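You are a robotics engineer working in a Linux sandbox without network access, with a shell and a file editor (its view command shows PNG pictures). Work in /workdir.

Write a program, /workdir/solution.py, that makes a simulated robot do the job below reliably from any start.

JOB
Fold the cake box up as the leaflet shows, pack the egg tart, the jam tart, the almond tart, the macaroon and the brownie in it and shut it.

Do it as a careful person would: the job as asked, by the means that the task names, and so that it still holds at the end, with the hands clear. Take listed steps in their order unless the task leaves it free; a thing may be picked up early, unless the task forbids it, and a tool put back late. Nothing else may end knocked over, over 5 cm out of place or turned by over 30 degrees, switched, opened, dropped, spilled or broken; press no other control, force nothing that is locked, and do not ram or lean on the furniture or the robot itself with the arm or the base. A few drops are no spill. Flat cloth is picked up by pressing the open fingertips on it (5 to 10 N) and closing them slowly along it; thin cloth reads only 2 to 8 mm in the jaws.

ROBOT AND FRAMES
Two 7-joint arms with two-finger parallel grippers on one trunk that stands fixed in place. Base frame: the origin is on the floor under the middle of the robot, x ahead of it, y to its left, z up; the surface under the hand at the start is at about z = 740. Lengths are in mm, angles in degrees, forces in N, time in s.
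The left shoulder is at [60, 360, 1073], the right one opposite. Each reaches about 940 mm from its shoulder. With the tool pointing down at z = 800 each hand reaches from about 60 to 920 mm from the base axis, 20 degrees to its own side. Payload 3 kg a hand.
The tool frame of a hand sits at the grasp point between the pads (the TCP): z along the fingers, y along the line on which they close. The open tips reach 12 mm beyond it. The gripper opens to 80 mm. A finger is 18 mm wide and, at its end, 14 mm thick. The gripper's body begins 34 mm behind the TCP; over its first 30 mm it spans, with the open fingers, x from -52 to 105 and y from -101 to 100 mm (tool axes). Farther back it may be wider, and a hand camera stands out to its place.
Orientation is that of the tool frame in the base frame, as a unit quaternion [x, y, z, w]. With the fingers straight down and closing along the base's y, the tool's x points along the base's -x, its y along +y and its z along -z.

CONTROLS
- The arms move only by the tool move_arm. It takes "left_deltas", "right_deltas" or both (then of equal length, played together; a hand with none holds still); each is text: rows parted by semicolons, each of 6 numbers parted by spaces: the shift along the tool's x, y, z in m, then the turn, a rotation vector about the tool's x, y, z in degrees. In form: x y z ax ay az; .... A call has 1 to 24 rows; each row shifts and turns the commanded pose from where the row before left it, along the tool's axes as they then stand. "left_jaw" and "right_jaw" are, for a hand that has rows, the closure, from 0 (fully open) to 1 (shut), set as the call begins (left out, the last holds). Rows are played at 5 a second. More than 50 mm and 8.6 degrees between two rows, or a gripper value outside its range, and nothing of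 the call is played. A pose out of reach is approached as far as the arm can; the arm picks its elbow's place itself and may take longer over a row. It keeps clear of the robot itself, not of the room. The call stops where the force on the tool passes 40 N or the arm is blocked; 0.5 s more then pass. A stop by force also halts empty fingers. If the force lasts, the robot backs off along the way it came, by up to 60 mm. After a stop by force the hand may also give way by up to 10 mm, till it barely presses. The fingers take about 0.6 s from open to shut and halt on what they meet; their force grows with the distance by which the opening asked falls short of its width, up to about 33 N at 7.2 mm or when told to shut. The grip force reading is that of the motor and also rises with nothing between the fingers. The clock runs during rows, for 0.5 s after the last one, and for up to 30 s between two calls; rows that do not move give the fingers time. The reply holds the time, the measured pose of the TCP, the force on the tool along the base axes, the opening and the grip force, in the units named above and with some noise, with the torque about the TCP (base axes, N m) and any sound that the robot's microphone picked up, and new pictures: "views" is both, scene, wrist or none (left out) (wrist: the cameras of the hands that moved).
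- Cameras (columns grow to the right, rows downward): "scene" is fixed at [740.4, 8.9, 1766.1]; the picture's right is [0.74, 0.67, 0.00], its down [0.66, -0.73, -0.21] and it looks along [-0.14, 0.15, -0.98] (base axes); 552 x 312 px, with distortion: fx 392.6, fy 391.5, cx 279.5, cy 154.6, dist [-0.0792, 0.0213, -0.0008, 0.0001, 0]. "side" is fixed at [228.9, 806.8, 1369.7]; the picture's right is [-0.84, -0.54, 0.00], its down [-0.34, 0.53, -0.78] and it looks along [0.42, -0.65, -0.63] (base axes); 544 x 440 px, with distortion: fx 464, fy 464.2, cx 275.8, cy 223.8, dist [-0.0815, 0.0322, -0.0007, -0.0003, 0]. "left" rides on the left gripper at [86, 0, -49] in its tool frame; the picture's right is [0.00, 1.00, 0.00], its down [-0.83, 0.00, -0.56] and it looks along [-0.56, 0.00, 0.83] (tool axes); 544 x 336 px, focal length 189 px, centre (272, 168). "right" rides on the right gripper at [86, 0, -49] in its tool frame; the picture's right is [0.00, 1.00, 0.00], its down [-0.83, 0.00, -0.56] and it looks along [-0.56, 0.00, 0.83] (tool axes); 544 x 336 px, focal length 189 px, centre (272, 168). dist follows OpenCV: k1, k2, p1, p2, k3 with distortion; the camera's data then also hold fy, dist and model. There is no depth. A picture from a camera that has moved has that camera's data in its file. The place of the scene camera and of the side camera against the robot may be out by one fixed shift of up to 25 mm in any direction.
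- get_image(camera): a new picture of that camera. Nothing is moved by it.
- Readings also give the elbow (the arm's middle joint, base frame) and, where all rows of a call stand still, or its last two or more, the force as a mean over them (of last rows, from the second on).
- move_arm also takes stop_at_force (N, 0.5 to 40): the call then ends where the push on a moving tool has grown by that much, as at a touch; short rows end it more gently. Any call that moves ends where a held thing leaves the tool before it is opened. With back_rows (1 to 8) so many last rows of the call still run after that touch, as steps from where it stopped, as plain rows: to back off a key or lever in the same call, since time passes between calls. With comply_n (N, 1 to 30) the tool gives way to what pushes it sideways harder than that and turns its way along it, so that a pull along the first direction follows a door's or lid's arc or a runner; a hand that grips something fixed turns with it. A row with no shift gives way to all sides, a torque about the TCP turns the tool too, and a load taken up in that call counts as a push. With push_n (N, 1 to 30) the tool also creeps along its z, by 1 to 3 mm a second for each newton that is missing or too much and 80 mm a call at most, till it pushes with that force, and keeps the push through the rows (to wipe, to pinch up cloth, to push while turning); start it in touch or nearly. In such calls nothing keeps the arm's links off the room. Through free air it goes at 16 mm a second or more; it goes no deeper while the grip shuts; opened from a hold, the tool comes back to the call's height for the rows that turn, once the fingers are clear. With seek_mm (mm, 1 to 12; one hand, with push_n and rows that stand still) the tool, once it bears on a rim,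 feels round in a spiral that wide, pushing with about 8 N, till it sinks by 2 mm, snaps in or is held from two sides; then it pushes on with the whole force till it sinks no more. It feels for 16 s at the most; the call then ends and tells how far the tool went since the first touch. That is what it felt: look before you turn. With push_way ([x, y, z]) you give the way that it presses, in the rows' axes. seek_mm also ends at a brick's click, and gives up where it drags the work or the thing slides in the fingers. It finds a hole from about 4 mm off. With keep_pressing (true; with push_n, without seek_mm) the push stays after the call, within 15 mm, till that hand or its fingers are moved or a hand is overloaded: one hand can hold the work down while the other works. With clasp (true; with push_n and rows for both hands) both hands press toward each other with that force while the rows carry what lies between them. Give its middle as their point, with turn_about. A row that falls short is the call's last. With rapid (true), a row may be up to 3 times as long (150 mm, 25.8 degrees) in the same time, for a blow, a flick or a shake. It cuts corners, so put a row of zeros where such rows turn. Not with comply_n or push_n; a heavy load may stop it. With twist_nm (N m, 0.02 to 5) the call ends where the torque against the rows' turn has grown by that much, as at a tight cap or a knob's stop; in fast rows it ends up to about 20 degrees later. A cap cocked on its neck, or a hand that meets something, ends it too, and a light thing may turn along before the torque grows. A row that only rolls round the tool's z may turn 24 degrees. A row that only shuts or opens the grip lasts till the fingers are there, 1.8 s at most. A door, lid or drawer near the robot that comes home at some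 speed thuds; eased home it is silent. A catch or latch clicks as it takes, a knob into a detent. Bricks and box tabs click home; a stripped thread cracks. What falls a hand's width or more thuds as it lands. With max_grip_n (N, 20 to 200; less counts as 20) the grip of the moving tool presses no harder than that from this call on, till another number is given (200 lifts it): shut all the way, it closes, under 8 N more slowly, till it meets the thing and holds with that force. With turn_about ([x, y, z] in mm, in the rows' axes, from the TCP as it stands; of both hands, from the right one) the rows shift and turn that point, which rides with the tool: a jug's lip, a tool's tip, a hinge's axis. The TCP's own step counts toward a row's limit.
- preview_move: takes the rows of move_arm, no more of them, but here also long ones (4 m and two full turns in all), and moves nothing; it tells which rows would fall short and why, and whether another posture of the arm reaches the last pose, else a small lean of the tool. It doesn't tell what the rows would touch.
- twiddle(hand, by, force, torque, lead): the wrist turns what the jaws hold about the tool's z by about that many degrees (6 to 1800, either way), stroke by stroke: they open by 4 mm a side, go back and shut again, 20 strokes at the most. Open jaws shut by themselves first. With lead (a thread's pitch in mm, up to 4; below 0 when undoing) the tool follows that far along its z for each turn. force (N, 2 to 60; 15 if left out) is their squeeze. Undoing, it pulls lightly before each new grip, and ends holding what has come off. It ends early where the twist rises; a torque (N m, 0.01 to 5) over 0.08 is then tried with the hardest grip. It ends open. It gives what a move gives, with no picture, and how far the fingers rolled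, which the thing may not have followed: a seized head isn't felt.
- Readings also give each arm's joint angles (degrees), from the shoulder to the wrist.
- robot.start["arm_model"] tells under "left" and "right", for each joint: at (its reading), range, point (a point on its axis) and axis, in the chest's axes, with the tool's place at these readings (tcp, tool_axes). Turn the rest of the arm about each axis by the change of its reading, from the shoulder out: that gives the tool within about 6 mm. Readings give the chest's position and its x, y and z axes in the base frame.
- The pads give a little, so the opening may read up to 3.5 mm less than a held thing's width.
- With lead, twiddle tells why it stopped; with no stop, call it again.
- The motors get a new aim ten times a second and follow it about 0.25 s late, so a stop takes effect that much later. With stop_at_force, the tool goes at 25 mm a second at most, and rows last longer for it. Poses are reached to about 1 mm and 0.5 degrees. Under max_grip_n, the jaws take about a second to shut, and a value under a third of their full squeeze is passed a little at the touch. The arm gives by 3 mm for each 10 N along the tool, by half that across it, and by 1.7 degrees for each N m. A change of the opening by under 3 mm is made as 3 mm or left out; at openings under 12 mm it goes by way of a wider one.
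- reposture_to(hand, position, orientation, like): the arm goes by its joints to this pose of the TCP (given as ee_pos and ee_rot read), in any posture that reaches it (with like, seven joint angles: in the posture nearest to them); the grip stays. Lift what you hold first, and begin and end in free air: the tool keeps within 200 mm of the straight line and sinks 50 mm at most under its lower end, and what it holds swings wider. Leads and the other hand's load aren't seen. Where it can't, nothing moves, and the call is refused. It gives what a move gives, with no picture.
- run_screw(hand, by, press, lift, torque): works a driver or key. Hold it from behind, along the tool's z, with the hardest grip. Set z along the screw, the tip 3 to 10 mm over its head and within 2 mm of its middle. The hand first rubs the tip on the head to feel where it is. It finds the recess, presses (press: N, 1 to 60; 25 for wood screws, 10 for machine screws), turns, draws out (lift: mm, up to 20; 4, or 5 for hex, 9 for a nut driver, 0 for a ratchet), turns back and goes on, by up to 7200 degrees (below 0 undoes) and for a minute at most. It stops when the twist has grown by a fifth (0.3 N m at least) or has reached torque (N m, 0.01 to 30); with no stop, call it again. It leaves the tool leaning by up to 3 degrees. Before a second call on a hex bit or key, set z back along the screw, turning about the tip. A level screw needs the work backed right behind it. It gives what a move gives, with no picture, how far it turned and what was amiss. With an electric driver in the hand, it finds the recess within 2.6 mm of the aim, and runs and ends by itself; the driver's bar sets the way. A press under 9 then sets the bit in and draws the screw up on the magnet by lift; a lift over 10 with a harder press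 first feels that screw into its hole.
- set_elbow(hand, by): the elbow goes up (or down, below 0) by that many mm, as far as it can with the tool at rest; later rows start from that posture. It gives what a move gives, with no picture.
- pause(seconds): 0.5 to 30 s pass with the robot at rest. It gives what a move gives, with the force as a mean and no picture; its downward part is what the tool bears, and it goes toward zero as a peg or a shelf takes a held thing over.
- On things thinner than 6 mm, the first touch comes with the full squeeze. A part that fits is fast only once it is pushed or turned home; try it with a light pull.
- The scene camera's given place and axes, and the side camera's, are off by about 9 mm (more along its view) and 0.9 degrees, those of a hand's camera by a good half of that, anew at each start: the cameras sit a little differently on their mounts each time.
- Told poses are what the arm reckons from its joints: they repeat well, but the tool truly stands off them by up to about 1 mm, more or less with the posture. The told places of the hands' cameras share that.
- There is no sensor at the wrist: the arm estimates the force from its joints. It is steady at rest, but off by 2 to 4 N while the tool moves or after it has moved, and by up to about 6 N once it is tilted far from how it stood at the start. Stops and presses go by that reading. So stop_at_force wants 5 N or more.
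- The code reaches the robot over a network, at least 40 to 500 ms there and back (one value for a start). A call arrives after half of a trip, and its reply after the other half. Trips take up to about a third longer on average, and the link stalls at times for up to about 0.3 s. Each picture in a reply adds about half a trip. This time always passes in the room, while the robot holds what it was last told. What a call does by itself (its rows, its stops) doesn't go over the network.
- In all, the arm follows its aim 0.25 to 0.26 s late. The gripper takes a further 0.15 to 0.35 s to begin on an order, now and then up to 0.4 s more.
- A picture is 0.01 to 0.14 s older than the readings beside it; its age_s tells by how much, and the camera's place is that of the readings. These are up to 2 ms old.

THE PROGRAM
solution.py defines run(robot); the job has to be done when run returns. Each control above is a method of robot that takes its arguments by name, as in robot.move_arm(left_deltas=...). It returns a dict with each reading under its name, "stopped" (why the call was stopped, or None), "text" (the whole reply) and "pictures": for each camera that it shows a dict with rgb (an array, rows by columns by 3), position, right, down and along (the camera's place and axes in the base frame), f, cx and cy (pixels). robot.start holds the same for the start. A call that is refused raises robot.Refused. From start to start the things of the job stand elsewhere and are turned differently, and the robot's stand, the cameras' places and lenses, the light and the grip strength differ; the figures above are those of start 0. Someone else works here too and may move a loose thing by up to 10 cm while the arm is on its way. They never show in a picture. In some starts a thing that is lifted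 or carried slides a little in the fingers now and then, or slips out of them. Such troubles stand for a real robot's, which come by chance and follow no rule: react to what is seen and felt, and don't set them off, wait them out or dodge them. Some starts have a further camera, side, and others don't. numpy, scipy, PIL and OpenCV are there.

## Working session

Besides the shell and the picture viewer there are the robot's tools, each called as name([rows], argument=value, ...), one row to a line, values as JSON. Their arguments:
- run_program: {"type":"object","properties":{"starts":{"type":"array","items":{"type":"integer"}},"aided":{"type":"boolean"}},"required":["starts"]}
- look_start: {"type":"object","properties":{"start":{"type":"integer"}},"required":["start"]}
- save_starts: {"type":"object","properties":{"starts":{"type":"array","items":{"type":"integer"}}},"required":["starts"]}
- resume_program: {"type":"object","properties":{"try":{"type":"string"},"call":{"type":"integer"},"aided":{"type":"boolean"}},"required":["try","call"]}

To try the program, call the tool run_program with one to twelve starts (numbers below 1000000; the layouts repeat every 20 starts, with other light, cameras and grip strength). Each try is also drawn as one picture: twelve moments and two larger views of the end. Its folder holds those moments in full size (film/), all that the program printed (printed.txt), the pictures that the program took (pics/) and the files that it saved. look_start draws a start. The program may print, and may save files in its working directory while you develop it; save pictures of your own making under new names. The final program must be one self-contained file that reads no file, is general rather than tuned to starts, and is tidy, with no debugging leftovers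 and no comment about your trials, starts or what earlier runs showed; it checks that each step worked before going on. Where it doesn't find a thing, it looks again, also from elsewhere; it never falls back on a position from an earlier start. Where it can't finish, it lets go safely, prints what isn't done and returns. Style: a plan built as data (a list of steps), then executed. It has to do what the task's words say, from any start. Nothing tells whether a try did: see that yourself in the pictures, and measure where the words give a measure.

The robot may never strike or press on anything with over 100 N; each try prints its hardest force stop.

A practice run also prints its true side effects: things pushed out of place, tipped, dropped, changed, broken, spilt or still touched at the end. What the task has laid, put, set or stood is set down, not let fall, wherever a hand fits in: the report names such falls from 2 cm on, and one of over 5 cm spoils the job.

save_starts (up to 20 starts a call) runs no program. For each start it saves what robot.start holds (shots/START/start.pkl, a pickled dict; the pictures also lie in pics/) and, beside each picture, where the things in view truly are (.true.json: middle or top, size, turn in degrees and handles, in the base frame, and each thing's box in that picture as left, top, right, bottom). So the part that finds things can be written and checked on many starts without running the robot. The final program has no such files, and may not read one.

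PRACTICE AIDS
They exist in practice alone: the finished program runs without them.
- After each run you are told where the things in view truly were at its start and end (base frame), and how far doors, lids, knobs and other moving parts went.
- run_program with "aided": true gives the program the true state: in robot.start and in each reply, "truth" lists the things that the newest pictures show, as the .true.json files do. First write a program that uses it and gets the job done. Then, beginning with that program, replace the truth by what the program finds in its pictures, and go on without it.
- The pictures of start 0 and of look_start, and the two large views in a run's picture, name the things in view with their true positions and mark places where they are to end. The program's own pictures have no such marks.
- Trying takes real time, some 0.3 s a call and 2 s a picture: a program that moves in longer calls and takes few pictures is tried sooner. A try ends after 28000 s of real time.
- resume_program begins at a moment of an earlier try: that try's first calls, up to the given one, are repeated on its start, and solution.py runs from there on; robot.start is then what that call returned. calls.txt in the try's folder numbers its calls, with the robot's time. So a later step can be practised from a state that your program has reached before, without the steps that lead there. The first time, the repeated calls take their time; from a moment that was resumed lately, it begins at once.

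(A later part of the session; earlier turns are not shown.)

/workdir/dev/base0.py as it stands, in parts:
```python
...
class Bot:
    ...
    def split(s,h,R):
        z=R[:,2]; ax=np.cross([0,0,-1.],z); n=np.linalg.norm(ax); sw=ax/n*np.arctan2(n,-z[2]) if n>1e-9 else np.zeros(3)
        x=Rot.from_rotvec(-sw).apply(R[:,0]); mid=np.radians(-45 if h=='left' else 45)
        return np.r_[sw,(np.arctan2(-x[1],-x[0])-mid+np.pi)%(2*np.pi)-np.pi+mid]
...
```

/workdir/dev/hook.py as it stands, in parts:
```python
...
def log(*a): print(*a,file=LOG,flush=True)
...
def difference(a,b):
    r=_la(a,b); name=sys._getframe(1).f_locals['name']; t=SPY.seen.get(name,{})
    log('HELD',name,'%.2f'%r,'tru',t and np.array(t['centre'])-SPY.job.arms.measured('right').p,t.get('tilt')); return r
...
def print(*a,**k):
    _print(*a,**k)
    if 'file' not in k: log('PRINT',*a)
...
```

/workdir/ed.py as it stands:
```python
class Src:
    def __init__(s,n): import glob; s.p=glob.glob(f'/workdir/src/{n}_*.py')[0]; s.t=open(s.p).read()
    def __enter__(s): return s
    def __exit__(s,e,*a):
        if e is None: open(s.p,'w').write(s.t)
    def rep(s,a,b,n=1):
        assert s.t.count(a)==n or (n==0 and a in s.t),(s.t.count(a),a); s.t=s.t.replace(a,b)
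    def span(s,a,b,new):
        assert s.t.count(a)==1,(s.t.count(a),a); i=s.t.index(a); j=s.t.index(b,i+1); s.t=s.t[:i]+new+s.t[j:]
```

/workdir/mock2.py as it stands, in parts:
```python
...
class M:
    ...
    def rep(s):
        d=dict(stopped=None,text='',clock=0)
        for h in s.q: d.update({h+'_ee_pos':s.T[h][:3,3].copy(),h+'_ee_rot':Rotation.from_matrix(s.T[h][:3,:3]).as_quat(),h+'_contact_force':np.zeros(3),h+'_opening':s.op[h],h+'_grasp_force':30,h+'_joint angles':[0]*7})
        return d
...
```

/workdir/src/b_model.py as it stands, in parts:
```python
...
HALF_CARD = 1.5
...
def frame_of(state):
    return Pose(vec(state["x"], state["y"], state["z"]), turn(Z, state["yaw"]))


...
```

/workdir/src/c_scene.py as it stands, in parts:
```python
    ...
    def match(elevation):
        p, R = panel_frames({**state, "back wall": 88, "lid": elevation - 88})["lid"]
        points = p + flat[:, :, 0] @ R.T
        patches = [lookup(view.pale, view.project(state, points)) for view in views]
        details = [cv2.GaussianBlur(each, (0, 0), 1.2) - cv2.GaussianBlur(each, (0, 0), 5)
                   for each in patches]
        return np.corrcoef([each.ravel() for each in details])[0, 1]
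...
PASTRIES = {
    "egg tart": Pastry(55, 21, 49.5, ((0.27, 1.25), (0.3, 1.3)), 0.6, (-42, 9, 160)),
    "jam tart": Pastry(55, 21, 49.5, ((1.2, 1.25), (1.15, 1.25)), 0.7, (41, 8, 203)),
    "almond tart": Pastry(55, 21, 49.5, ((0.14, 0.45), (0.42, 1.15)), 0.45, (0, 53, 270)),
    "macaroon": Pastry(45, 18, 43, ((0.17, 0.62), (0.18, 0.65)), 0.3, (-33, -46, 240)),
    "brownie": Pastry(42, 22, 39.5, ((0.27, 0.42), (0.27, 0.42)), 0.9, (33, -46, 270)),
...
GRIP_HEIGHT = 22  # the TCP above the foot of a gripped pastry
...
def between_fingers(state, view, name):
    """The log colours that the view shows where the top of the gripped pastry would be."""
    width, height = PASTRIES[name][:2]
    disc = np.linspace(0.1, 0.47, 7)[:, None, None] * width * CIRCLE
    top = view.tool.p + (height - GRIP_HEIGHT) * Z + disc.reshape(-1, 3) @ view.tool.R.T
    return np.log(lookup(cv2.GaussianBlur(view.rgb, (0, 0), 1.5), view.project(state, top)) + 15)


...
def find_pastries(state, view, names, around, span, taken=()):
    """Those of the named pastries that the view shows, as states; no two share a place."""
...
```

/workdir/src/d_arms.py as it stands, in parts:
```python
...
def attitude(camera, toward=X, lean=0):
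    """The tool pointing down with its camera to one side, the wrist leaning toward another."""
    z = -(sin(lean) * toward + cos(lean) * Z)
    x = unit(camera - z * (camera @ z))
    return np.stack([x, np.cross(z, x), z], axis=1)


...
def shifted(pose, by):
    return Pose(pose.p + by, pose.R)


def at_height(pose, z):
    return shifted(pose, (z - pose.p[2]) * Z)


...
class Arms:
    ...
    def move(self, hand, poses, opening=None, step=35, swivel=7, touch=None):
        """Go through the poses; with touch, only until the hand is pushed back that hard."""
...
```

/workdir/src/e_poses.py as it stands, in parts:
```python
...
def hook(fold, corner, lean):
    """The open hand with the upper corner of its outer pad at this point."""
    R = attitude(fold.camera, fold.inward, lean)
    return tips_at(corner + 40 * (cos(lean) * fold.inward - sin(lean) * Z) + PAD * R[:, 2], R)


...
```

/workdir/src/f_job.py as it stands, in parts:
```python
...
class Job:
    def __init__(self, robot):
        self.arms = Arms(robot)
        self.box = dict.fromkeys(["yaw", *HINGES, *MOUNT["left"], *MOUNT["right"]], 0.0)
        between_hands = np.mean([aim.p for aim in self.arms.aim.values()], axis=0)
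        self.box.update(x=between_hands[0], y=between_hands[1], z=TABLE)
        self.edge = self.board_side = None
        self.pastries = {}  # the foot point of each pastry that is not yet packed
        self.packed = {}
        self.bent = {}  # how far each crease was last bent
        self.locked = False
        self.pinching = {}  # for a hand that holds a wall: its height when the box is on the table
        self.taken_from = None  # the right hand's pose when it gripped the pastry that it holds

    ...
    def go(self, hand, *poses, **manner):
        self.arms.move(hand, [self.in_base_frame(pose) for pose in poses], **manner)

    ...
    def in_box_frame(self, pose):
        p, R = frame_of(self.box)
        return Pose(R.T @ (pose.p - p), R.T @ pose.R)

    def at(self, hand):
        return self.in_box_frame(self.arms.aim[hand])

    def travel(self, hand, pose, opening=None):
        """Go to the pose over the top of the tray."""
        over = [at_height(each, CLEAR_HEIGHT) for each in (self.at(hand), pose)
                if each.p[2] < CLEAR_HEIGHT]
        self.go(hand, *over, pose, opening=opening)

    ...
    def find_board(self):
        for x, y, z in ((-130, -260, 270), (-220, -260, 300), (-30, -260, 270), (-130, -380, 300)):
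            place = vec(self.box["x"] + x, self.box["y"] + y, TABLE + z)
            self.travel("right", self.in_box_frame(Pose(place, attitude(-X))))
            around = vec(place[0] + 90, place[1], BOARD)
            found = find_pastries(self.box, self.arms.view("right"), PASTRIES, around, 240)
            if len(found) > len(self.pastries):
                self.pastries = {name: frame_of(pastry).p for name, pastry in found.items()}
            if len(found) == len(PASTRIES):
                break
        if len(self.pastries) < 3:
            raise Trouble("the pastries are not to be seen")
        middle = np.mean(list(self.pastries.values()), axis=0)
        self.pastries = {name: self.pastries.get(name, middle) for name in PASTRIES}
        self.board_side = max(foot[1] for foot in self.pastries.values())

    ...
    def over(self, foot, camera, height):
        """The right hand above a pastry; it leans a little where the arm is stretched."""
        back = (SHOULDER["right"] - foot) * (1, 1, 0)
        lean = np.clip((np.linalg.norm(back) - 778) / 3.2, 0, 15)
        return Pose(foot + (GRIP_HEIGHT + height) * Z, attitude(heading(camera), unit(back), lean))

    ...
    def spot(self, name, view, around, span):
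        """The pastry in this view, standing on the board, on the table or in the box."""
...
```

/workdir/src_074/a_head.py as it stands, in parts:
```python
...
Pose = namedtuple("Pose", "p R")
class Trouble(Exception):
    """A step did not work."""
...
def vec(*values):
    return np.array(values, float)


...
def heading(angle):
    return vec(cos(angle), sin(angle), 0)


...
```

```bash
cd /workdir && ./lg 078_start110 21 200 | head -60; echo; ./lg 078_start118 19 200 | head -60
```

```text
STEP 21 call 513 t890 pack the macaroon
 514 t894 r find_again:1437<pick:1469 n13 p[92.4 -388.3 131.7] F[-0.7 -0.1 0.4] o58/0 
 515 t894 pic right find_again:1438<pick:1469<pack:1494
SPOT macaroon [701.9 -273.6 750. -0. ] tru None None None
 516 t896 r pick:1472<pack:1494 n6 p[91.7 -389.1 96.8] F[-0.4 -1.3 -0.8] o58/0 
 517 t897 r pick:1473<pack:1494 n1 p[91.8 -388.7 73.7] F[0.2 -1. -1.1] o58/0 
 518 t897 pic right pick:1474<pack:1494
SPOT macaroon [702.2 -272. 750. -0. ] tru None None None
 519 t899 r pick:1483<pack:1494 n5 p[91.9 -387.6 32.1] F[-0.8 -0.2 0.8] o58/0 
 520 t900 r pick:1484<pack:1494 n4 p[91.8 -387.6 31.9] F[-0.8 -0.4 0.6] o43/1 STOP stopped in row 4 (right hand): the held thing left the tool; the commanded pose 
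 521 t902 r pick:1484<pack:1494 n4 p[91.8 -387.6 31.9] F[-0.7 -0.2 0.6] o43/1 
 522 t902 pic right pick:1486<pack:1494
 523 t903 r pick:1487<pack:1494 n4 p[91.5 -386.7 55.1] F[-0.6 -1.9 -1.9] o43/1 
 524 t903 pic right check_held:1462<pick:1488<pack:1494
HELD macaroon 0.02 tru {} None
 525 t905 r pack:1495 n3 p[92.1 -386.5 83.7] F[0.2 -0.4 -1.5] o43/1 
 526 t909 r pack:1496 n19 p[-32.6 -46.6 83.8] F[-0.2 -1.4 -1.3] o43/1 
 527 t909 pic right check_held:1462<pack:1497
HELD macaroon 0.47 tru {} None
PRINT Could not pack the macaroon: the macaroon is not in the fingers
 528 t910 r release:943<let_go:914 n1 p[-33. -46.1 83.7] F[0.5 -0.7 -0.7] o63/0 
 529 t912 r release:944<let_go:914 n6 p[-32.7 -46.1 154.2] F[-0.3 -0.7 -1.4] o63/0 
 530 t914 r park:843<let_go:914 n6 p[-0.1 -234.9 189.9] F[0. 0.1 1.3] o63/0 
 531 t918 l picture:949<look:961 n14 p[-45.3 -19.6 164.6] F[-1.3 -1.5 0.4] o73/0 
 532 t918 pic left picture:951<look:961<inspect_tray:1405
LOOK est [597.5, 111.6] 1.9 BW=3 FW=89 IW=98 LB=90 LF=90 LW=91 LS=90 LID=-3 FL=62 RB=89 RF=90 RW=91 RS=90 WT=82 agree 0.72 cpu 0.1
 533 t921 l park:843<inspect_tray:1406 n14 p[0.2 235.1 189.5] F[-0.6 -1.6 -0.6] o73/0 
 534 t924 r find_again:1437<pick:1469 n11 p[91.5 -387.6 132.2] F[-0.9 -1.6 -1.1] o63/0 
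 535 t924 pic right find_again:1438<pick:1469<pack:1494
 536 t927 r find_again:1437<pick:1469 n8 p[91.5 -388.1 232.5] F[0.7 -0.8 -0.7] o63/0 
 537 t927 pic right find_again:1438<pick:1469<pack:1494
 538 t930 r find_again:1437<pick:1469 n10 p[24.7 -295.5 252.1] F[0.3 -0.5 -2.1] o63/0 
 539 t930 pic right find_again:1438<pick:1469<pack:1494
 540 t932 r find_again:1437<pick:1469 n6 p[48.4 -476.7 253. ] F[-0.1 -0.6 -1.2] o63/0 
 541 t932 pic right find_again:1438<pick:1469<pack:1494
PRINT Could not pack the macaroon: the macaroon is not to be seen
 542 t937 r park:843<let_go:914 n14 p[0.2 -235.6 190.2] F[-1.2 -1. 0.1] o63/0 
 543 t940 l picture:949<look:961 n14 p[-45.2 -20.3 164.4] F[0.9 -0.9 -0.2] o73/0 
 544 t940 pic left picture:951<look:961<inspect_tray:1405
LOOK est [597.5, 111.6] 1.9 BW=3 FW=89 IW=98 LB=90 LF=90 LW=90 LS=90 LID=-3 FL=62 RB=88 RF=90 RW=91 RS=90 WT=82 agree 0.72 cpu 0.1
 545 t944 l park:843<inspect_tray:1406 n14 p[0.6 235.7 190. ] F[0.1 -1.6 0.1] o73/0 
 546 t947 r find_again:1437<pick:1469 n11 p[90.9 -386.8 131.5] F[-0.4 -1.6 -0.8] o63/0 
 547 t947 pic right find_again:1438<pick:1469<pack:1494
 548 t949 r find_again:1437<pick:1469 n8 p[91.2 -387.2 231.1] F[1.7 -0.9 -0.6] o63/0 
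 549 t949 pic right find_again:1438<pick:1469<pack:1494
 550 t952 r find_again:1437<pick:1469 n10 p[23.9 -295. 251.7] F[0.9 -0.4 -0.3] o63/0 
 551 t952 pic right find_again:1438<pick:1469<pack:1494
 552 t955 r find_again:1437<pick:1469 n6 p[47.5 -476. 251.2] F[-0.3 -0.7 -0.9] o63/0 
 553 t955 pic right find_again:1438<pick:1469<pack:1494
PRINT Could not pack the macaroon: the macaroon is not to be seen
 554 t959 r park:843<let_go:914 n14 p[-0.3 -235.1 190.7] F[-0.1 -0.2 0.2] o63/0 
 555 t962 l picture:949<look:961 n14 p[-44.8 -19.9 164.8] F[0.5 -0.9 0.3] o73/0 
 556 t962 pic left picture:951<look:961<inspect_tray:1405
LOOK est [597.1, 111.6] 1.9 BW=3 FW=89 IW=98 LB=90 LF=90 LW=91 LS=90 LID=-3 FL=62 RB=88 RF=90 RW=91 RS=90 WT=82 agree 0.73 cpu 0.2
 557 t966 l park:843<inspect_tray:1406 n14 p[0.8 235.2 189.7] F[0.3 -2.3 -0.9] o73/0 
 558 t969 r find_again:1437<pick:1469 n11 p[91.3 -386.7 130.9] F[0.3 -0.8 -0.5] o63/0 
 559 t969 pic right find_again:1438<pick:1469<pack:1494
 560 t972 r find_again:1437<pick:1469 n8 p[91.2 -387.3 230.9] F[-0.1 -1.3 -0.5] o63/0 
 561 t972 pic right find_again:1438<pick:1469<pack:1494
 562 t975 r find_again:1437<pick:1469 n10 p[24.8 -295.2 251.8] F[-0.2 -2.2 0. ] o63/0 

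STEP 19 call 492 t853 pack the jam tart
 493 t856 r find_again:1437<pick:1469 n9 p[151.8 -224. 131.7] F[0.7 0.4 -0.5] o58/0 
 494 t856 pic right find_again:1438<pick:1469<pack:1494
SPOT jam tart [709. -161. 750. 0.] tru None None None
 495 t858 r pick:1472<pack:1494 n3 p[117.8 -264.5 96.7] F[1.4 0.4 -0.4] o67/0 
 496 t859 r pick:1473<pack:1494 n1 p[118.9 -265. 74.4] F[1.2 -0.4 0.2] o67/0 
 497 t859 pic right pick:1474<pack:1494
SPOT jam tart [707.5 -161.1 750. -0. ] tru None None None
 498 t860 r pick:1483<pack:1494 n5 p[116.9 -265.4 31.2] F[1.2 0. -0.6] o67/0 
 499 t862 r pick:1484<pack:1494 n4 p[116.9 -265.3 31.1] F[1.2 -0.2 -0.9] o48/2 STOP stopped in row 2 (right hand): the held thing left the tool; the commanded pose 
 500 t863 r pick:1484<pack:1494 n4 p[116.4 -264.6 32.1] F[1.3 -0.6 -1. ] o48/2 
 501 t863 pic right pick:1486<pack:1494
 502 t864 r pick:1487<pack:1494 n4 p[116.7 -264.7 55.9] F[0.7 0.7 -1.7] o48/2 
 503 t864 pic right check_held:1462<pick:1488<pack:1494
HELD jam tart 0.03 tru {} None
 504 t866 r pack:1495 n3 p[116.2 -264.9 83.7] F[1.2 -0.8 -0.5] o48/2 
 505 t869 r pack:1496 n15 p[40.5 7.8 83.2] F[3.4 -0.4 -0.3] o48/1 
 506 t869 pic right check_held:1462<pack:1497
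HELD jam tart 0.74 tru {} None
PRINT Could not pack the jam tart: the jam tart is not in the fingers
 507 t870 r release:943<let_go:914 n1 p[40. 8.7 83.4] F[2.4 0. 0.2] o68/0 
 508 t872 r release:944<let_go:914 n6 p[40.3 7.7 154. ] F[-0.6 -0.5 -1.8] o68/0 
 509 t875 r park:843<let_go:914 n10 p[-0.8 -235.1 190.8] F[1.8 0.2 -0.9] o68/0 
 510 t878 l picture:949<look:961 n14 p[-45.2 -20. 165.2] F[-1.1 -0.3 -1.2] o73/0 
 511 t878 pic left picture:951<look:961<inspect_tray:1405
LOOK est [595.3, 106.0] -1.1 FW=89 IW=98 LB=89 LF=90 LW=93 LS=90 FL=66 RB=89 RF=90 RW=97 RS=90 WT=82 agree 0.77 cpu 0.1
 512 t882 l park:843<inspect_tray:1406 n14 p[0. 234.8 189.7] F[-0.8 -1.8 -1. ] o73/0 
 513 t885 r find_again:1437<pick:1469 n11 p[117.3 -264. 131.3] F[1.7 1. 0.3] o68/0 
 514 t885 pic right find_again:1438<pick:1469<pack:1494
 515 t888 r find_again:1437<pick:1469 n8 p[118.1 -264.4 230.9] F[0.6 1.2 -1.7] o68/0 
 516 t888 pic right find_again:1438<pick:1469<pack:1494
 517 t891 r find_again:1437<pick:1469 n10 p[45.5 -176. 251.1] F[0.7 0.9 -0.7] o68/0 
 518 t891 pic right find_again:1438<pick:1469<pack:1494
 519 t894 r find_again:1437<pick:1469 n6 p[79.5 -354.7 251.2] F[0.7 0.4 -1.1] o68/0 
 520 t894 pic right find_again:1438<pick:1469<pack:1494
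PRINT Could not pack the jam tart: the jam tart is not to be seen
 521 t898 r park:843<let_go:914 n13 p[-0.1 -235.1 189.5] F[0.5 0.8 0.9] o68/0 
 522 t901 l picture:949<look:961 n14 p[-45. -19.7 164.5] F[-0.2 -0.7 -0.5] o73/0 
 523 t901 pic left picture:951<look:961<inspect_tray:1405
LOOK est [594.9, 106.1] -1.1 FW=89 IW=98 LB=89 LF=90 LW=93 LS=90 FL=66 RB=89 RF=90 RW=97 RS=90 WT=82 agree 0.75 cpu 0.1
 524 t905 l park:843<inspect_tray:1406 n14 p[-0.1 235.7 189.6] F[-0.9 -3.1 -1.9] o73/0 
 525 t908 r find_again:1437<pick:1469 n11 p[117.2 -264.6 131.7] F[1. -0.2 -0.3] o68/0 
 526 t908 pic right find_again:1438<pick:1469<pack:1494
 527 t911 r find_again:1437<pick:1469 n8 p[117.6 -265.2 231.6] F[2.7 0.4 -1.4] o68/0 
 528 t911 pic right find_again:1438<pick:1469<pack:1494
 529 t914 r find_again:1437<pick:1469 n10 p[45.7 -176.6 251.6] F[0.6 0.1 -1.3] o68/0 
 530 t914 pic right find_again:1438<pick:1469<pack:1494
 531 t917 r find_again:1437<pick:1469 n6 p[79.1 -355.5 252. ] F[0.7 0.1 -0.9] o68/0 
 532 t917 pic right find_again:1438<pick:1469<pack:1494
PRINT Could not pack the jam tart: the jam tart is not to be seen
 533 t921 r park:843<let_go:914 n13 p[-0.3 -234.9 189.7] F[1.7 0.6 -0.3] o68/0 
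 534 t924 l picture:949<look:961 n14 p[-45. -20. 166.] F[-0.4 0.6 -2.1] o73/0 
 535 t924 pic left picture:951<look:961<inspect_tray:1405
LOOK est [594.9, 106.0] -1.2 BW=1 FW=89 IW=98 LB=89 LF=90 LW=93 LS=90 LID=-1 FL=66 RB=89 RF=90 RW=97 RS=90 WT=82 agree 0.74 cpu 0.1
 536 t928 l park:843<inspect_tray:1406 n14 p[0.9 234. 191.2] F[-1.2 -3.3 -1. ] o73/0 
 537 t931 r find_again:1437<pick:1469 n11 p[117.8 -264.5 131.9] F[0.5 0.6 -0.1] o68/0 
 538 t931 pic right find_again:1438<pick:1469<pack:1494
 539 t933 r find_again:1437<pick:1469 n8 p[118.2 -265.4 231.8] F[2.3 -1.4 -1.2] o68/0 
 540 t933 pic right find_again:1438<pick:1469<pack:1494
 541 t937 r find_again:1437<pick:1469 n10 p[45.8 -177.1 252.7] F[3.4 0.2 -1.1] o68/0 
```

```bash
cd /workdir && ls runs/078_start110/pics | tail -40 | tr '\n' ' '; echo; ls runs/078_start118/pics | tail -50 | tr '\n' ' '; grep -n "HELD" runs/07[5-8]*/log.txt | awk '{print $2,$3,$4}' | sort | awk '{k=$1; if($2=="tart"){v=$3}else{v=$2}; a[k]=a[k]" "v} END{for(k in a) print k, a[k]}'
```

```text
569_right.json 569_right.png 572_right.json 572_right.png 576_right.json 576_right.png 578_right.json 578_right.png 581_right.json 581_right.png 586_left.json 586_left.png 589_right.json 589_right.png 591_right.json 591_right.png 593_right.json 593_right.png 595_right.json 595_right.png 598_left.json 598_left.png 602_right.json 602_right.png 604_right.json 604_right.png 606_right.json 606_right.png 608_right.json 608_right.png 611_left.json 611_left.png 614_right.json 614_right.png 616_right.json 616_right.png 618_right.json 618_right.png 620_right.json 620_right.png 
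532_right.json 532_right.png 536_right.json 536_right.png 538_right.json 538_right.png 541_right.json 541_right.png 545_right.json 545_right.png 547_right.json 547_right.png 550_right.json 550_right.png 554_right.json 554_right.png 556_right.json 556_right.png 559_right.json 559_right.png 564_left.json 564_left.png 568_right.json 568_right.png 570_right.json 570_right.png 572_right.json 572_right.png 574_right.json 574_right.png 577_left.json 577_left.png 580_right.json 580_right.png 582_right.json 582_right.png 584_right.json 584_right.png 586_right.json 586_right.png 589_left.json 589_left.png 593_right.json 593_right.png 595_right.json 595_right.png 597_right.json 597_right.png 599_right.json 599_right.png brownie  0.02 0.02 0.02 0.02 0.02 0.02 0.03 0.03 0.03 0.03 0.03 0.03 0.04 0.04 0.04 0.04 0.04 0.05 0.10 0.10 0.13 0.13 0.14 0.16 0.18 0.19 0.19 0.19 0.19 0.21 0.21 0.22 0.22 0.22 0.23 0.62
almond  0.02 0.02 0.03 0.03 0.03 0.03 0.03 0.04 0.04 0.04 0.04 0.04 0.04 0.05 0.05 0.06 0.06 0.06 0.06 0.06 0.07 0.08 0.08 0.08 0.08 0.08 0.09 0.09 0.09 0.09 0.09 0.09 0.10 0.10 0.12 0.14 0.18 0.19 0.48
macaroon  0.01 0.01 0.01 0.01 0.01 0.01 0.02 0.02 0.02 0.02 0.02 0.02 0.02 0.02 0.02 0.02 0.02 0.03 0.03 0.03 0.04 0.04 0.04 0.04 0.04 0.05 0.05 0.05 0.05 0.05 0.06 0.06 0.06 0.06 0.06 0.06 0.06 0.47
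jam  0.02 0.02 0.03 0.03 0.03 0.03 0.03 0.04 0.04 0.04 0.05 0.05 0.05 0.05 0.05 0.05 0.05 0.07 0.07 0.10 0.10 0.11 0.14 0.15 0.15 0.15 0.15 0.17 0.17 0.17 0.19 0.19 0.20 0.23 0.24 0.26 0.28 0.29 0.35 0.56 0.74
egg  0.02 0.02 0.02 0.02 0.03 0.03 0.03 0.03 0.03 0.03 0.03 0.03 0.04 0.04 0.04 0.04 0.04 0.04 0.05 0.05 0.12 0.12 0.14 0.15 0.15 0.16 0.17 0.17 0.18 0.19 0.21 0.21 0.24 0.25 0.26 0.27 0.28 0.28 0.30 0.32
```

```bash
cd /workdir && cat > tmp/m1.py <<'E'
import sys,glob,re
from PIL import Image,ImageDraw
def pics(run):
    fs=sorted(glob.glob(f'/workdir/runs/{run}/pics/*_*.png'),key=lambda f:int(f.split('/')[-1].split('_')[0]))
    fs=[f for f in fs if not f.split('/')[-1].startswith('000')]
    L=[l for l in open(f'/workdir/runs/{run}/log.txt') if re.match(r'\s+\d+ t\d+ pic ',l)]
    return {int(l.split()[0]):f for l,f in zip(L,fs)},len(L),len(fs)
if __name__=='__main__':
    items=[a.split(':') for a in sys.argv[1:]]
    ims=[]
    for run,calls in items:
        P,a,b=pics(run); print(run,a,b)
        for c in calls.split(','):
            im=Image.open(P[int(c)]).convert('RGB'); ImageDraw.Draw(im).text((4,4),f'{run} {c}',fill=(255,0,0)); ims.append(im)
    W,H=ims[0].size; n=3
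    out=Image.new('RGB',(W*n,H*((len(ims)+n-1)//n)))
    for i,im in enumerate(ims): out.paste(im,(W*(i%n),H*(i//n)))
    out.save('/workdir/tmp/m1.png')
E
python3 tmp/m1.py 078_start110:522,524,527 078_start118:501,503,506 078_start110:469,471,479
```

```text
078_start110 87 87
078_start118 72 72
078_start110 87 87
```

View /workdir/tmp/m1.png

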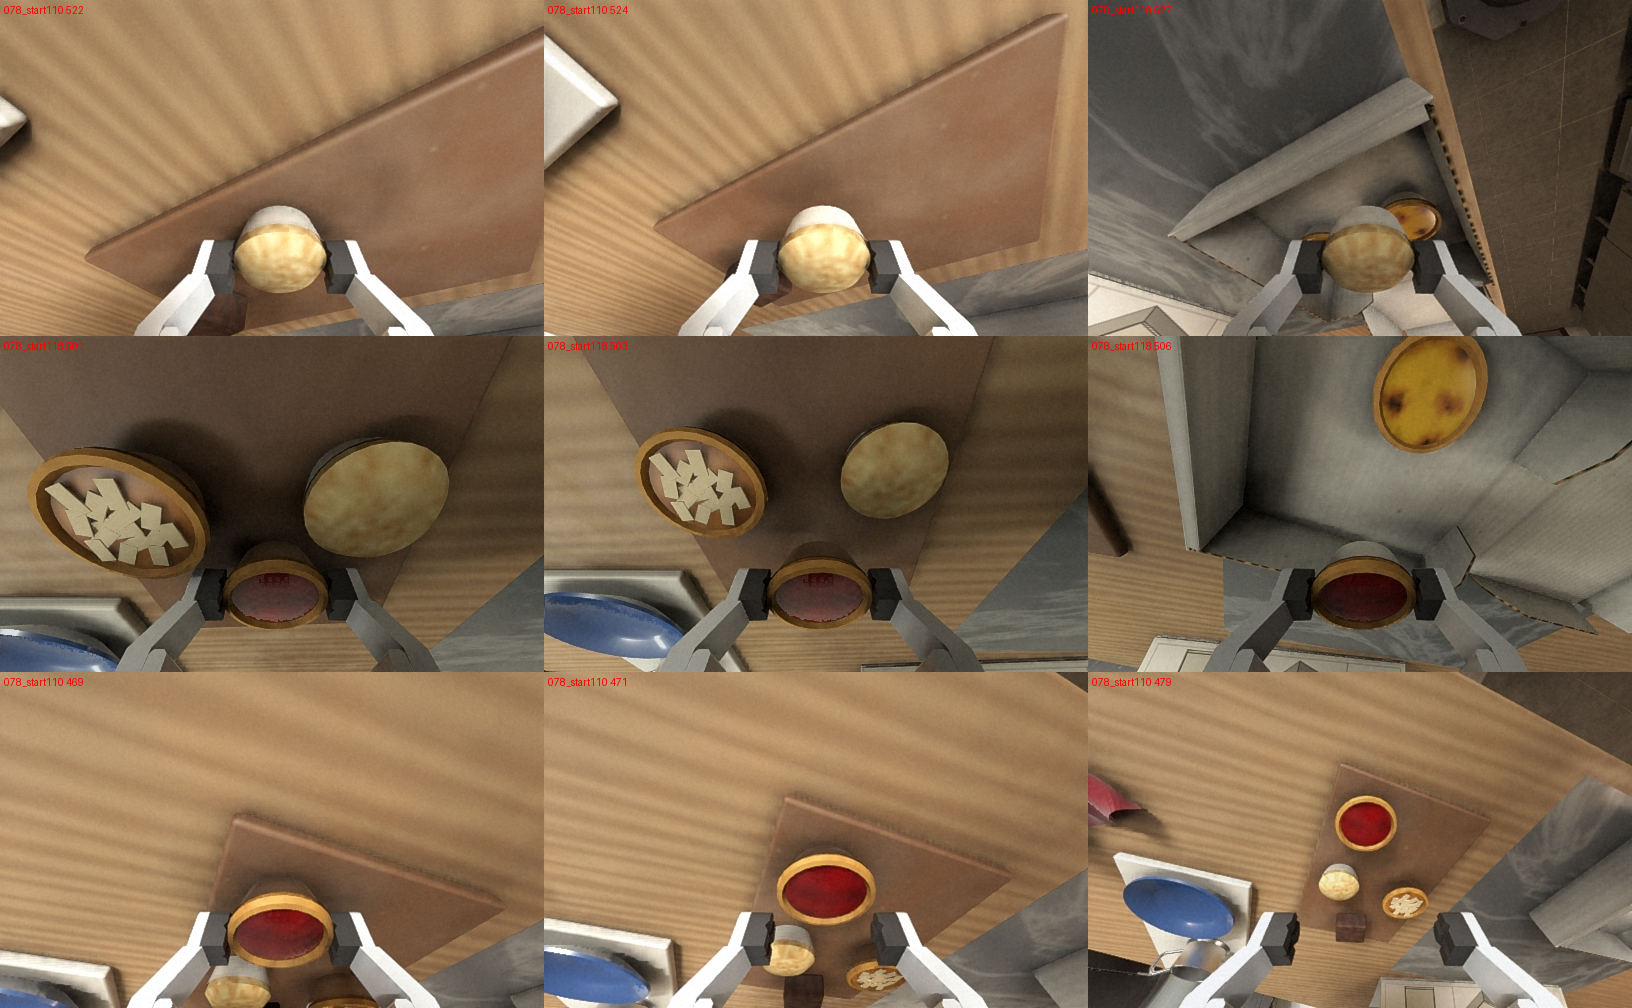

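```bash
cd /workdir && cp -r src src_078 && python3 - <<'E'
from ed import Src
with Src('c') as s:
    s.rep('''# The sheen is how much its looks may change as it is turned in the light.
''','')
    s.rep('"width height grip tints sheen slot"','"width height grip tints slot"')
    s.rep('(0.3, 1.3)), 0.6, (','(0.3, 1.3)), (')
    s.rep('(1.15, 1.25)), 0.7, (','(1.15, 1.25)), (')
    s.rep('(0.42, 1.15)), 0.45, (','(0.42, 1.15)), (')
    s.rep('(0.18, 0.65)), 0.3, (','(0.18, 0.65)), (')
    s.rep('(0.27, 0.42)), 0.9, (','(0.27, 0.42)), (')
with Src('f') as s:
    s.span('    def find_again(self, name):','    def grasp_heading','''    def slot_of(self, name):
        p, R = frame_of(self.box)
        return p + R @ vec(*PASTRIES[name].slot[:2], 2 * HALF_CARD)

    def in_slot(self, name, pastry):
        return pastry and np.linalg.norm(frame_of(pastry).p - self.slot_of(name)) < 11

    def find_again(self, name):
        """Look for the pastry where it was last seen, in the box, between these and further off."""
        last, slot = self.pastries[name], self.slot_of(name)
        for around, x, y, z, camera, span in (
                (last, 0, 0, 100, 200, 110), (last, 0, 0, 200, 250, 200),
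                (slot, 0, 0, 110, 200, 110), (slot, 0, -40, 150, 250, 110),
                ((last + slot) / 2, 0, 0, 200, 180, 200),
                (last, -70, 90, 220, 180, 240), (last, -40, -90, 220, 180, 240)):
            self.travel("right", self.in_box_frame(self.over(around + vec(x, y, 0), camera, z)))
            view = self.arms.view("right")
            found = find_pastries(self.box, view, self.pastries, around, span, self.packed.values())
            self.pastries.update({each: frame_of(pastry).p for each, pastry in found.items()})
            pastry = name in found and self.spot(name, view, self.pastries[name], 9)
            if pastry:
                return pastry
        raise Trouble(f"the {name} is not to be seen")

''')
    s.span('    def check_held(self','        for _ in range(4):\n            foot, camera','''    def glance(self, name):
        return between_fingers(self.box, self.arms.view("right"), name)

    def check_held(self, name, *earlier):
        """Between the fingers, a pastry that is still held looks as it did in the same light."""
        seen = self.glance(name)
        if min(difference(each, seen) for each in earlier) > 0.3:
            self.taken_from = None
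            raise Trouble(f"the {name} is not in the fingers")

    def pick(self, name, pastry):
        width, grip = PASTRIES[name].width, PASTRIES[name].grip
''')
    s.span('''        seen = between_fingers(self.box, self.arms.view("right"), name)
        self.arms.move("right", [self.over(foot, camera, height) for height in (3,''','    # ------------------------------------------------------------ shutting','''        gripped = self.glance(name)
        self.arms.move("right", [self.over(foot, camera, height) for height in (3, 8, 16, 24)])
        self.check_held(name, gripped)
        return gripped

    def put_in_slot(self, name, gripped):
        width, (x, y, camera) = PASTRIES[name].width, PASTRIES[name].slot
        down = Pose(vec(x, y, 2 * HALF_CARD + GRIP_HEIGHT + 1), attitude(heading(camera)))
        self.go("right", at_height(self.at("right"), 84), step=10)
        self.go("right", at_height(down, 84), step=20, swivel=6)
        carried = self.glance(name)
        self.go("right", shifted(down, 35 * Z), step=9)
        self.check_held(name, gripped, carried)
        self.go("right", down, step=9)
        self.go("right", down, down, opening=width + 3)
        self.taken_from = None
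        self.go("right", *(shifted(down, z * Z) for z in (8, 18, 30, 55, 90)))

    def pack(self, name):
        pastry = self.find_again(name)
        if not self.in_slot(name, pastry):
            self.put_in_slot(name, self.pick(name, pastry))
            pastry = self.spot(name, self.arms.view("right"), self.slot_of(name), 30)
        if not self.in_slot(name, pastry):
            raise Trouble(f"the {name} does not stand in its place")
        del self.pastries[name]
        self.packed[name] = frame_of(pastry).p

''')
E
grep -n "sheen" src/*.py dev/hook.py mock2.py; awk 'length>100{print FILENAME": "FNR}' src/*.py; sed -n '/def slot_of/,/shutting/p' src/f_job.py; grep -n "difference\|between_fingers\|check_held\|spot\|find_again" mock2.py dev/hook.py
```

```text
    def slot_of(self, name):
        p, R = frame_of(self.box)
        return p + R @ vec(*PASTRIES[name].slot[:2], 2 * HALF_CARD)

    def in_slot(self, name, pastry):
        return pastry and np.linalg.norm(frame_of(pastry).p - self.slot_of(name)) < 11

    def find_again(self, name):
        """Look for the pastry where it was last seen, in the box, between these and further off."""
        last, slot = self.pastries[name], self.slot_of(name)
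        for around, x, y, z, camera, span in (
                (last, 0, 0, 100, 200, 110), (last, 0, 0, 200, 250, 200),
                (slot, 0, 0, 110, 200, 110), (slot, 0, -40, 150, 250, 110),
                ((last + slot) / 2, 0, 0, 200, 180, 200),
                (last, -70, 90, 220, 180, 240), (last, -40, -90, 220, 180, 240)):
            self.travel("right", self.in_box_frame(self.over(around + vec(x, y, 0), camera, z)))
            view = self.arms.view("right")
            found = find_pastries(self.box, view, self.pastries, around, span, self.packed.values())
            self.pastries.update({each: frame_of(pastry).p for each, pastry in found.items()})
            pastry = name in found and self.spot(name, view, self.pastries[name], 9)
            if pastry:
                return pastry
        raise Trouble(f"the {name} is not to be seen")

    def grasp_heading(self, name, pastry):
        """The heading of the camera at which the fingers have the most room."""
        reach, slot = PASTRIES[name].width / 2 + 13, PASTRIES[name].slot[2] + self.box["yaw"]
        others = [foot for other, foot in {**self.pastries, **self.packed}.items() if other != name]

        def merit(camera):
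            fingers = frame_of(pastry).p + np.outer((1, -1), heading(camera + 90)) * reach
            gaps = [np.linalg.norm(finger - foot) for finger in fingers for foot in others]
            gaps += [30 + abs(self.from_middle(finger) - 86.5) for finger in fingers]
            return min(*gaps, 52) - 0.03 * abs(camera - slot)
        if name == "brownie":
            return max((180 + wrap(pastry["yaw"], 90) + turns for turns in (0, 90)), key=merit)
        return max(np.arange(130, 310, 10), key=merit)

    def glance(self, name):
        return between_fingers(self.box, self.arms.view("right"), name)

    def check_held(self, name, *earlier):
        """Between the fingers, a pastry that is still held looks as it did in the same light."""
        seen = self.glance(name)
        if min(difference(each, seen) for each in earlier) > 0.3:
            self.taken_from = None
            raise Trouble(f"the {name} is not in the fingers")

    def pick(self, name, pastry):
        width, grip = PASTRIES[name].width, PASTRIES[name].grip
        for _ in range(4):
            foot, camera = frame_of(pastry).p, self.grasp_heading(name, pastry)
            self.arms.move("right", [self.over(foot, camera, 65)], opening=width + 12)
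            self.arms.move("right", [self.over(foot, camera, 42)])
            pastry = self.spot(name, self.arms.view("right"), foot, 45) or self.find_again(name)
            self.pastries[name] = frame_of(pastry).p
            if np.linalg.norm(self.pastries[name] - foot) < 6:
                break
        else:
            raise Trouble(f"the {name} does not stay in one place")
        foot = self.pastries[name]
        if name == "brownie":
            camera += wrap(pastry["yaw"] - camera, 90)
        self.arms.move("right", [self.over(foot, camera, height) for height in (30, 0)], step=10)
        self.arms.move("right", [self.over(foot, camera, 0)] * 4, opening=grip)
        self.taken_from = self.at("right")
        gripped = self.glance(name)
        self.arms.move("right", [self.over(foot, camera, height) for height in (3, 8, 16, 24)])
        self.check_held(name, gripped)
        return gripped

    def put_in_slot(self, name, gripped):
        width, (x, y, camera) = PASTRIES[name].width, PASTRIES[name].slot
        down = Pose(vec(x, y, 2 * HALF_CARD + GRIP_HEIGHT + 1), attitude(heading(camera)))
        self.go("right", at_height(self.at("right"), 84), step=10)
        self.go("right", at_height(down, 84), step=20, swivel=6)
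        carried = self.glance(name)
        self.go("right", shifted(down, 35 * Z), step=9)
        self.check_held(name, gripped, carried)
        self.go("right", down, step=9)
        self.go("right", down, down, opening=width + 3)
        self.taken_from = None
        self.go("right", *(shifted(down, z * Z) for z in (8, 18, 30, 55, 90)))

    def pack(self, name):
        pastry = self.find_again(name)
        if not self.in_slot(name, pastry):
            self.put_in_slot(name, self.pick(name, pastry))
            pastry = self.spot(name, self.arms.view("right"), self.slot_of(name), 30)
        if not self.in_slot(name, pastry):
            raise Trouble(f"the {name} does not stand in its place")
        del self.pastries[name]
        self.packed[name] = frame_of(pastry).p

    # ------------------------------------------------------------ shutting
mock2.py:55:    Job.spot=lambda s,name,*a:find_pastry(s.box,0,name); G['between_fingers']=G['difference']=lambda *a:0; G['front_lies_flat']=lambda *a:False
dev/hook.py:58:_spot=Job.spot
dev/hook.py:60:    r=_spot(s,name,*a); t=s.arms.robot.seen.get(name,{})
dev/hook.py:62:Job.spot=sp
dev/hook.py:63:_la=difference
dev/hook.py:64:def difference(a,b):
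```

```bash
cd /workdir && grep -n "board_side" src/*.py mock2.py dev/hook.py && python3 - <<'E'
from ed import Src
with Src('f') as s:
    s.rep('self.edge = self.board_side = None','self.edge = self.board = self.board_side = None')
    s.rep('''        middle = np.mean(list(self.pastries.values()), axis=0)
        self.pastries = {name: self.pastries.get(name, middle) for name in PASTRIES}''','''        self.board = np.mean(list(self.pastries.values()), axis=0)
        self.pastries = {name: self.pastries.get(name, self.board) for name in PASTRIES}''')
    s.rep('''in the box, between these and further off."""
        last, slot = self.pastries[name], self.slot_of(name)''','''in the box, on the way and on the board."""
        last, slot, board = self.pastries[name], self.slot_of(name), self.board''')
    s.rep('''                ((last + slot) / 2, 0, 0, 200, 180, 200),
                (last, -70, 90, 220, 180, 240), (last, -40, -90, 220, 180, 240)):''','''                ((board + slot) / 2, 0, 0, 200, 180, 200),
                (board, -70, 90, 220, 180, 240), (board, -40, -90, 220, 180, 240)):''')
t=open('dev/hook.py').read()
t=t.replace("name=sys._getframe(1).f_locals['name']","name=sys._getframe(2).f_locals['name']")
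open('dev/hook.py','w').write(t)
E
awk 'length>100{print FILENAME": "FNR}' src/*.py; sed -n 40,70p mock2.py
cat > dev/x_lost.py <<'E'
# experiment: (1) macaroon: the check after setting down fails once; (2) brownie: set down off its slot on the table, then carried on empty
_spot2=Job.spot; FLAG={}
def sp2(s,name,view,around,span):
    if span==30 and name=='macaroon' and not FLAG.get(name): FLAG[name]=1; return None
    return _spot2(s,name,view,around,span)
Job.spot=sp2
_put=Job.put_in_slot
def put(s,name,gripped):
    if name=='brownie' and not FLAG.get(name):
        FLAG[name]=1
        s.go('right',at_height(s.at('right'),84),step=10)
        d=Pose(vec(60,-165,GRIP_HEIGHT+1),s.at('right').R)
        s.go('right',at_height(d,84),step=20); s.go('right',d,step=9); s.go('right',d,d,opening=50)
        s.go('right',at_height(d,84),step=12); s.go('right',at_height(d,84),at_height(d,84),opening=39.5)
    return _put(s,name,gripped)
Job.put_in_slot=put
E
./build exp=x_lost; python3 mock2.py 10 2>&1 | tail -3
```

```text
src/f_job.py:56:        self.edge = self.board_side = None
src/f_job.py:295:        self.board_side = max(foot[1] for foot in self.pastries.values())
src/f_job.py:361:        y = max(self.board_side + gap, 110)
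mock2.py:65:    print('layout',n,'edge',EDGE[n],'pmax',job.board_side,m.n,'calls',round(m.t),'s')
        f=sys._getframe(1); lines=[]
        while f: 
            if f.f_code.co_filename=='<string>' and f.f_code.co_name not in('move','go','travel'): lines.append(f'{f.f_code.co_name}:{f.f_lineno}')
            f=f.f_back
        for bad,txt in((worst[0]<25,f'clear{worst}'),(err>1.5,f'err{err:.0f}'),(lim[0]<5,f'lim{lim[0]}j{lim[1]}'),(fl[0]<6,f'floor{fl}'),(s.q[h][5]<6 and abs(s.q[h][4])>45,f'flip{s.q[h][4:6].round()}')):
            if bad: s.bad.setdefault((s.step,h[0],lines[0],txt[:3]),txt)
        return s.rep()
def dry(n):
    st=load(n); T=truth(n); m=M(st); job=Job(m); job.arms.clicks=2; b=T['cake box']; G=globals()
    feet={k:vec(*T[k]['centre'][:2],BOARD) for k in PASTRIES}
    Job.check_pinch=lambda *a:None; Arms.push=lambda *a:12; np.set_printoptions(suppress=True,linewidth=200); Arms.view=lambda s,h:type('V',(),dict(tool=s.measured(h)))
    Job.find_blank=lambda s:s.box.update(x=b['centre'][0],y=b['centre'][1],yaw=b['yaw'])
    G['fit']=G['search_place']=lambda *a,**k:None; G['agreement']=lambda *a,**k:1; G['slots_open']=lambda *a:'lock' not in m.full; G['find_table_edge']=lambda *a:EDGE[n]
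    G['find_pastry']=lambda st,v,name,*a:{**st,**dict(zip('xyz',job.pastries.get(name,feet[name]))),'yaw':T[name]['yaw']}
    G['find_pastries']=lambda st,v,names,*a:{k:find_pastry(st,v,k) for k in names}
    Job.spot=lambda s,name,*a:find_pastry(s.box,0,name); G['between_fingers']=G['difference']=lambda *a:0; G['front_lies_flat']=lambda *a:False
    def sv(box,views,shape,ranges,*a):
        for h in ranges:
            if h in BENDS: box[h]=(76 if 'left' in h else 58) if 'side' in h and h+' upright' not in m.full and box[h]!=85 else BENDS[h].wanted
            elif h=='front wall': box[h]=90 if 'lock' in m.full else 52
            elif h=='inner wall': box[h]=98 if box['wall top']>80 else 20
    G['search_values']=sv; G['lid_elevation']=lambda *a:180
    for s in PLAN:
        m.step=s.what[:22]; m.full=s.what; t=m.t; s.action(job)
        if 0: print(s.what,round(m.t-t))
    print('layout',n,'edge',EDGE[n],'pmax',job.board_side,m.n,'calls',round(m.t),'s')
    agg={}
    for k,v in m.bad.items():
        if k[3] not in('flo',): agg.setdefault(k[0],[]).append(f'{k[1]} {k[2]} {v}'.replace("'","").replace(', ',','))
    for k,v in agg.items(): print('   ',k,'|','; '.join(v[:4]))
for a in sys.argv[1:]: dry(int(a))
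                                              ~~~~~~~~^^^^^
  File "<string>", line 1521, in pack
Trouble: the egg tart does not stand in its place
```

```bash
cd /workdir && sed -i 's/Job.spot=lambda s,name,\*a:find_pastry(s.box,0,name);/Job.spot=lambda s,name,*a:{**s.box,**dict(zip("xyz",a[1]))} if a[2]==30 else find_pastry(s.box,0,name);/' mock2.py && python3 mock2.py 10 2>&1 | tail -3; ./build exp=x_lost; tail -3 solution.py
```

```text
   repo shut the lid right [ 18.  28.   8. 116.  92.  53.  40.] -> [ 25.  28.   0. 116.  94.  56.  41.] dev 1 clear (120, '', '') (160, 'hand')
layout 10 edge 494 pmax -188.0 461 calls 924 s
    fold the right lid win | l drive_over:1073 flip[52.  2.]; l drive_over:1078 flip[68. -6.]
        s.go('right',at_height(d,84),step=12); s.go('right',at_height(d,84),at_height(d,84),opening=39.5)
    return _put(s,name,gripped)
Job.put_in_slot=put
```

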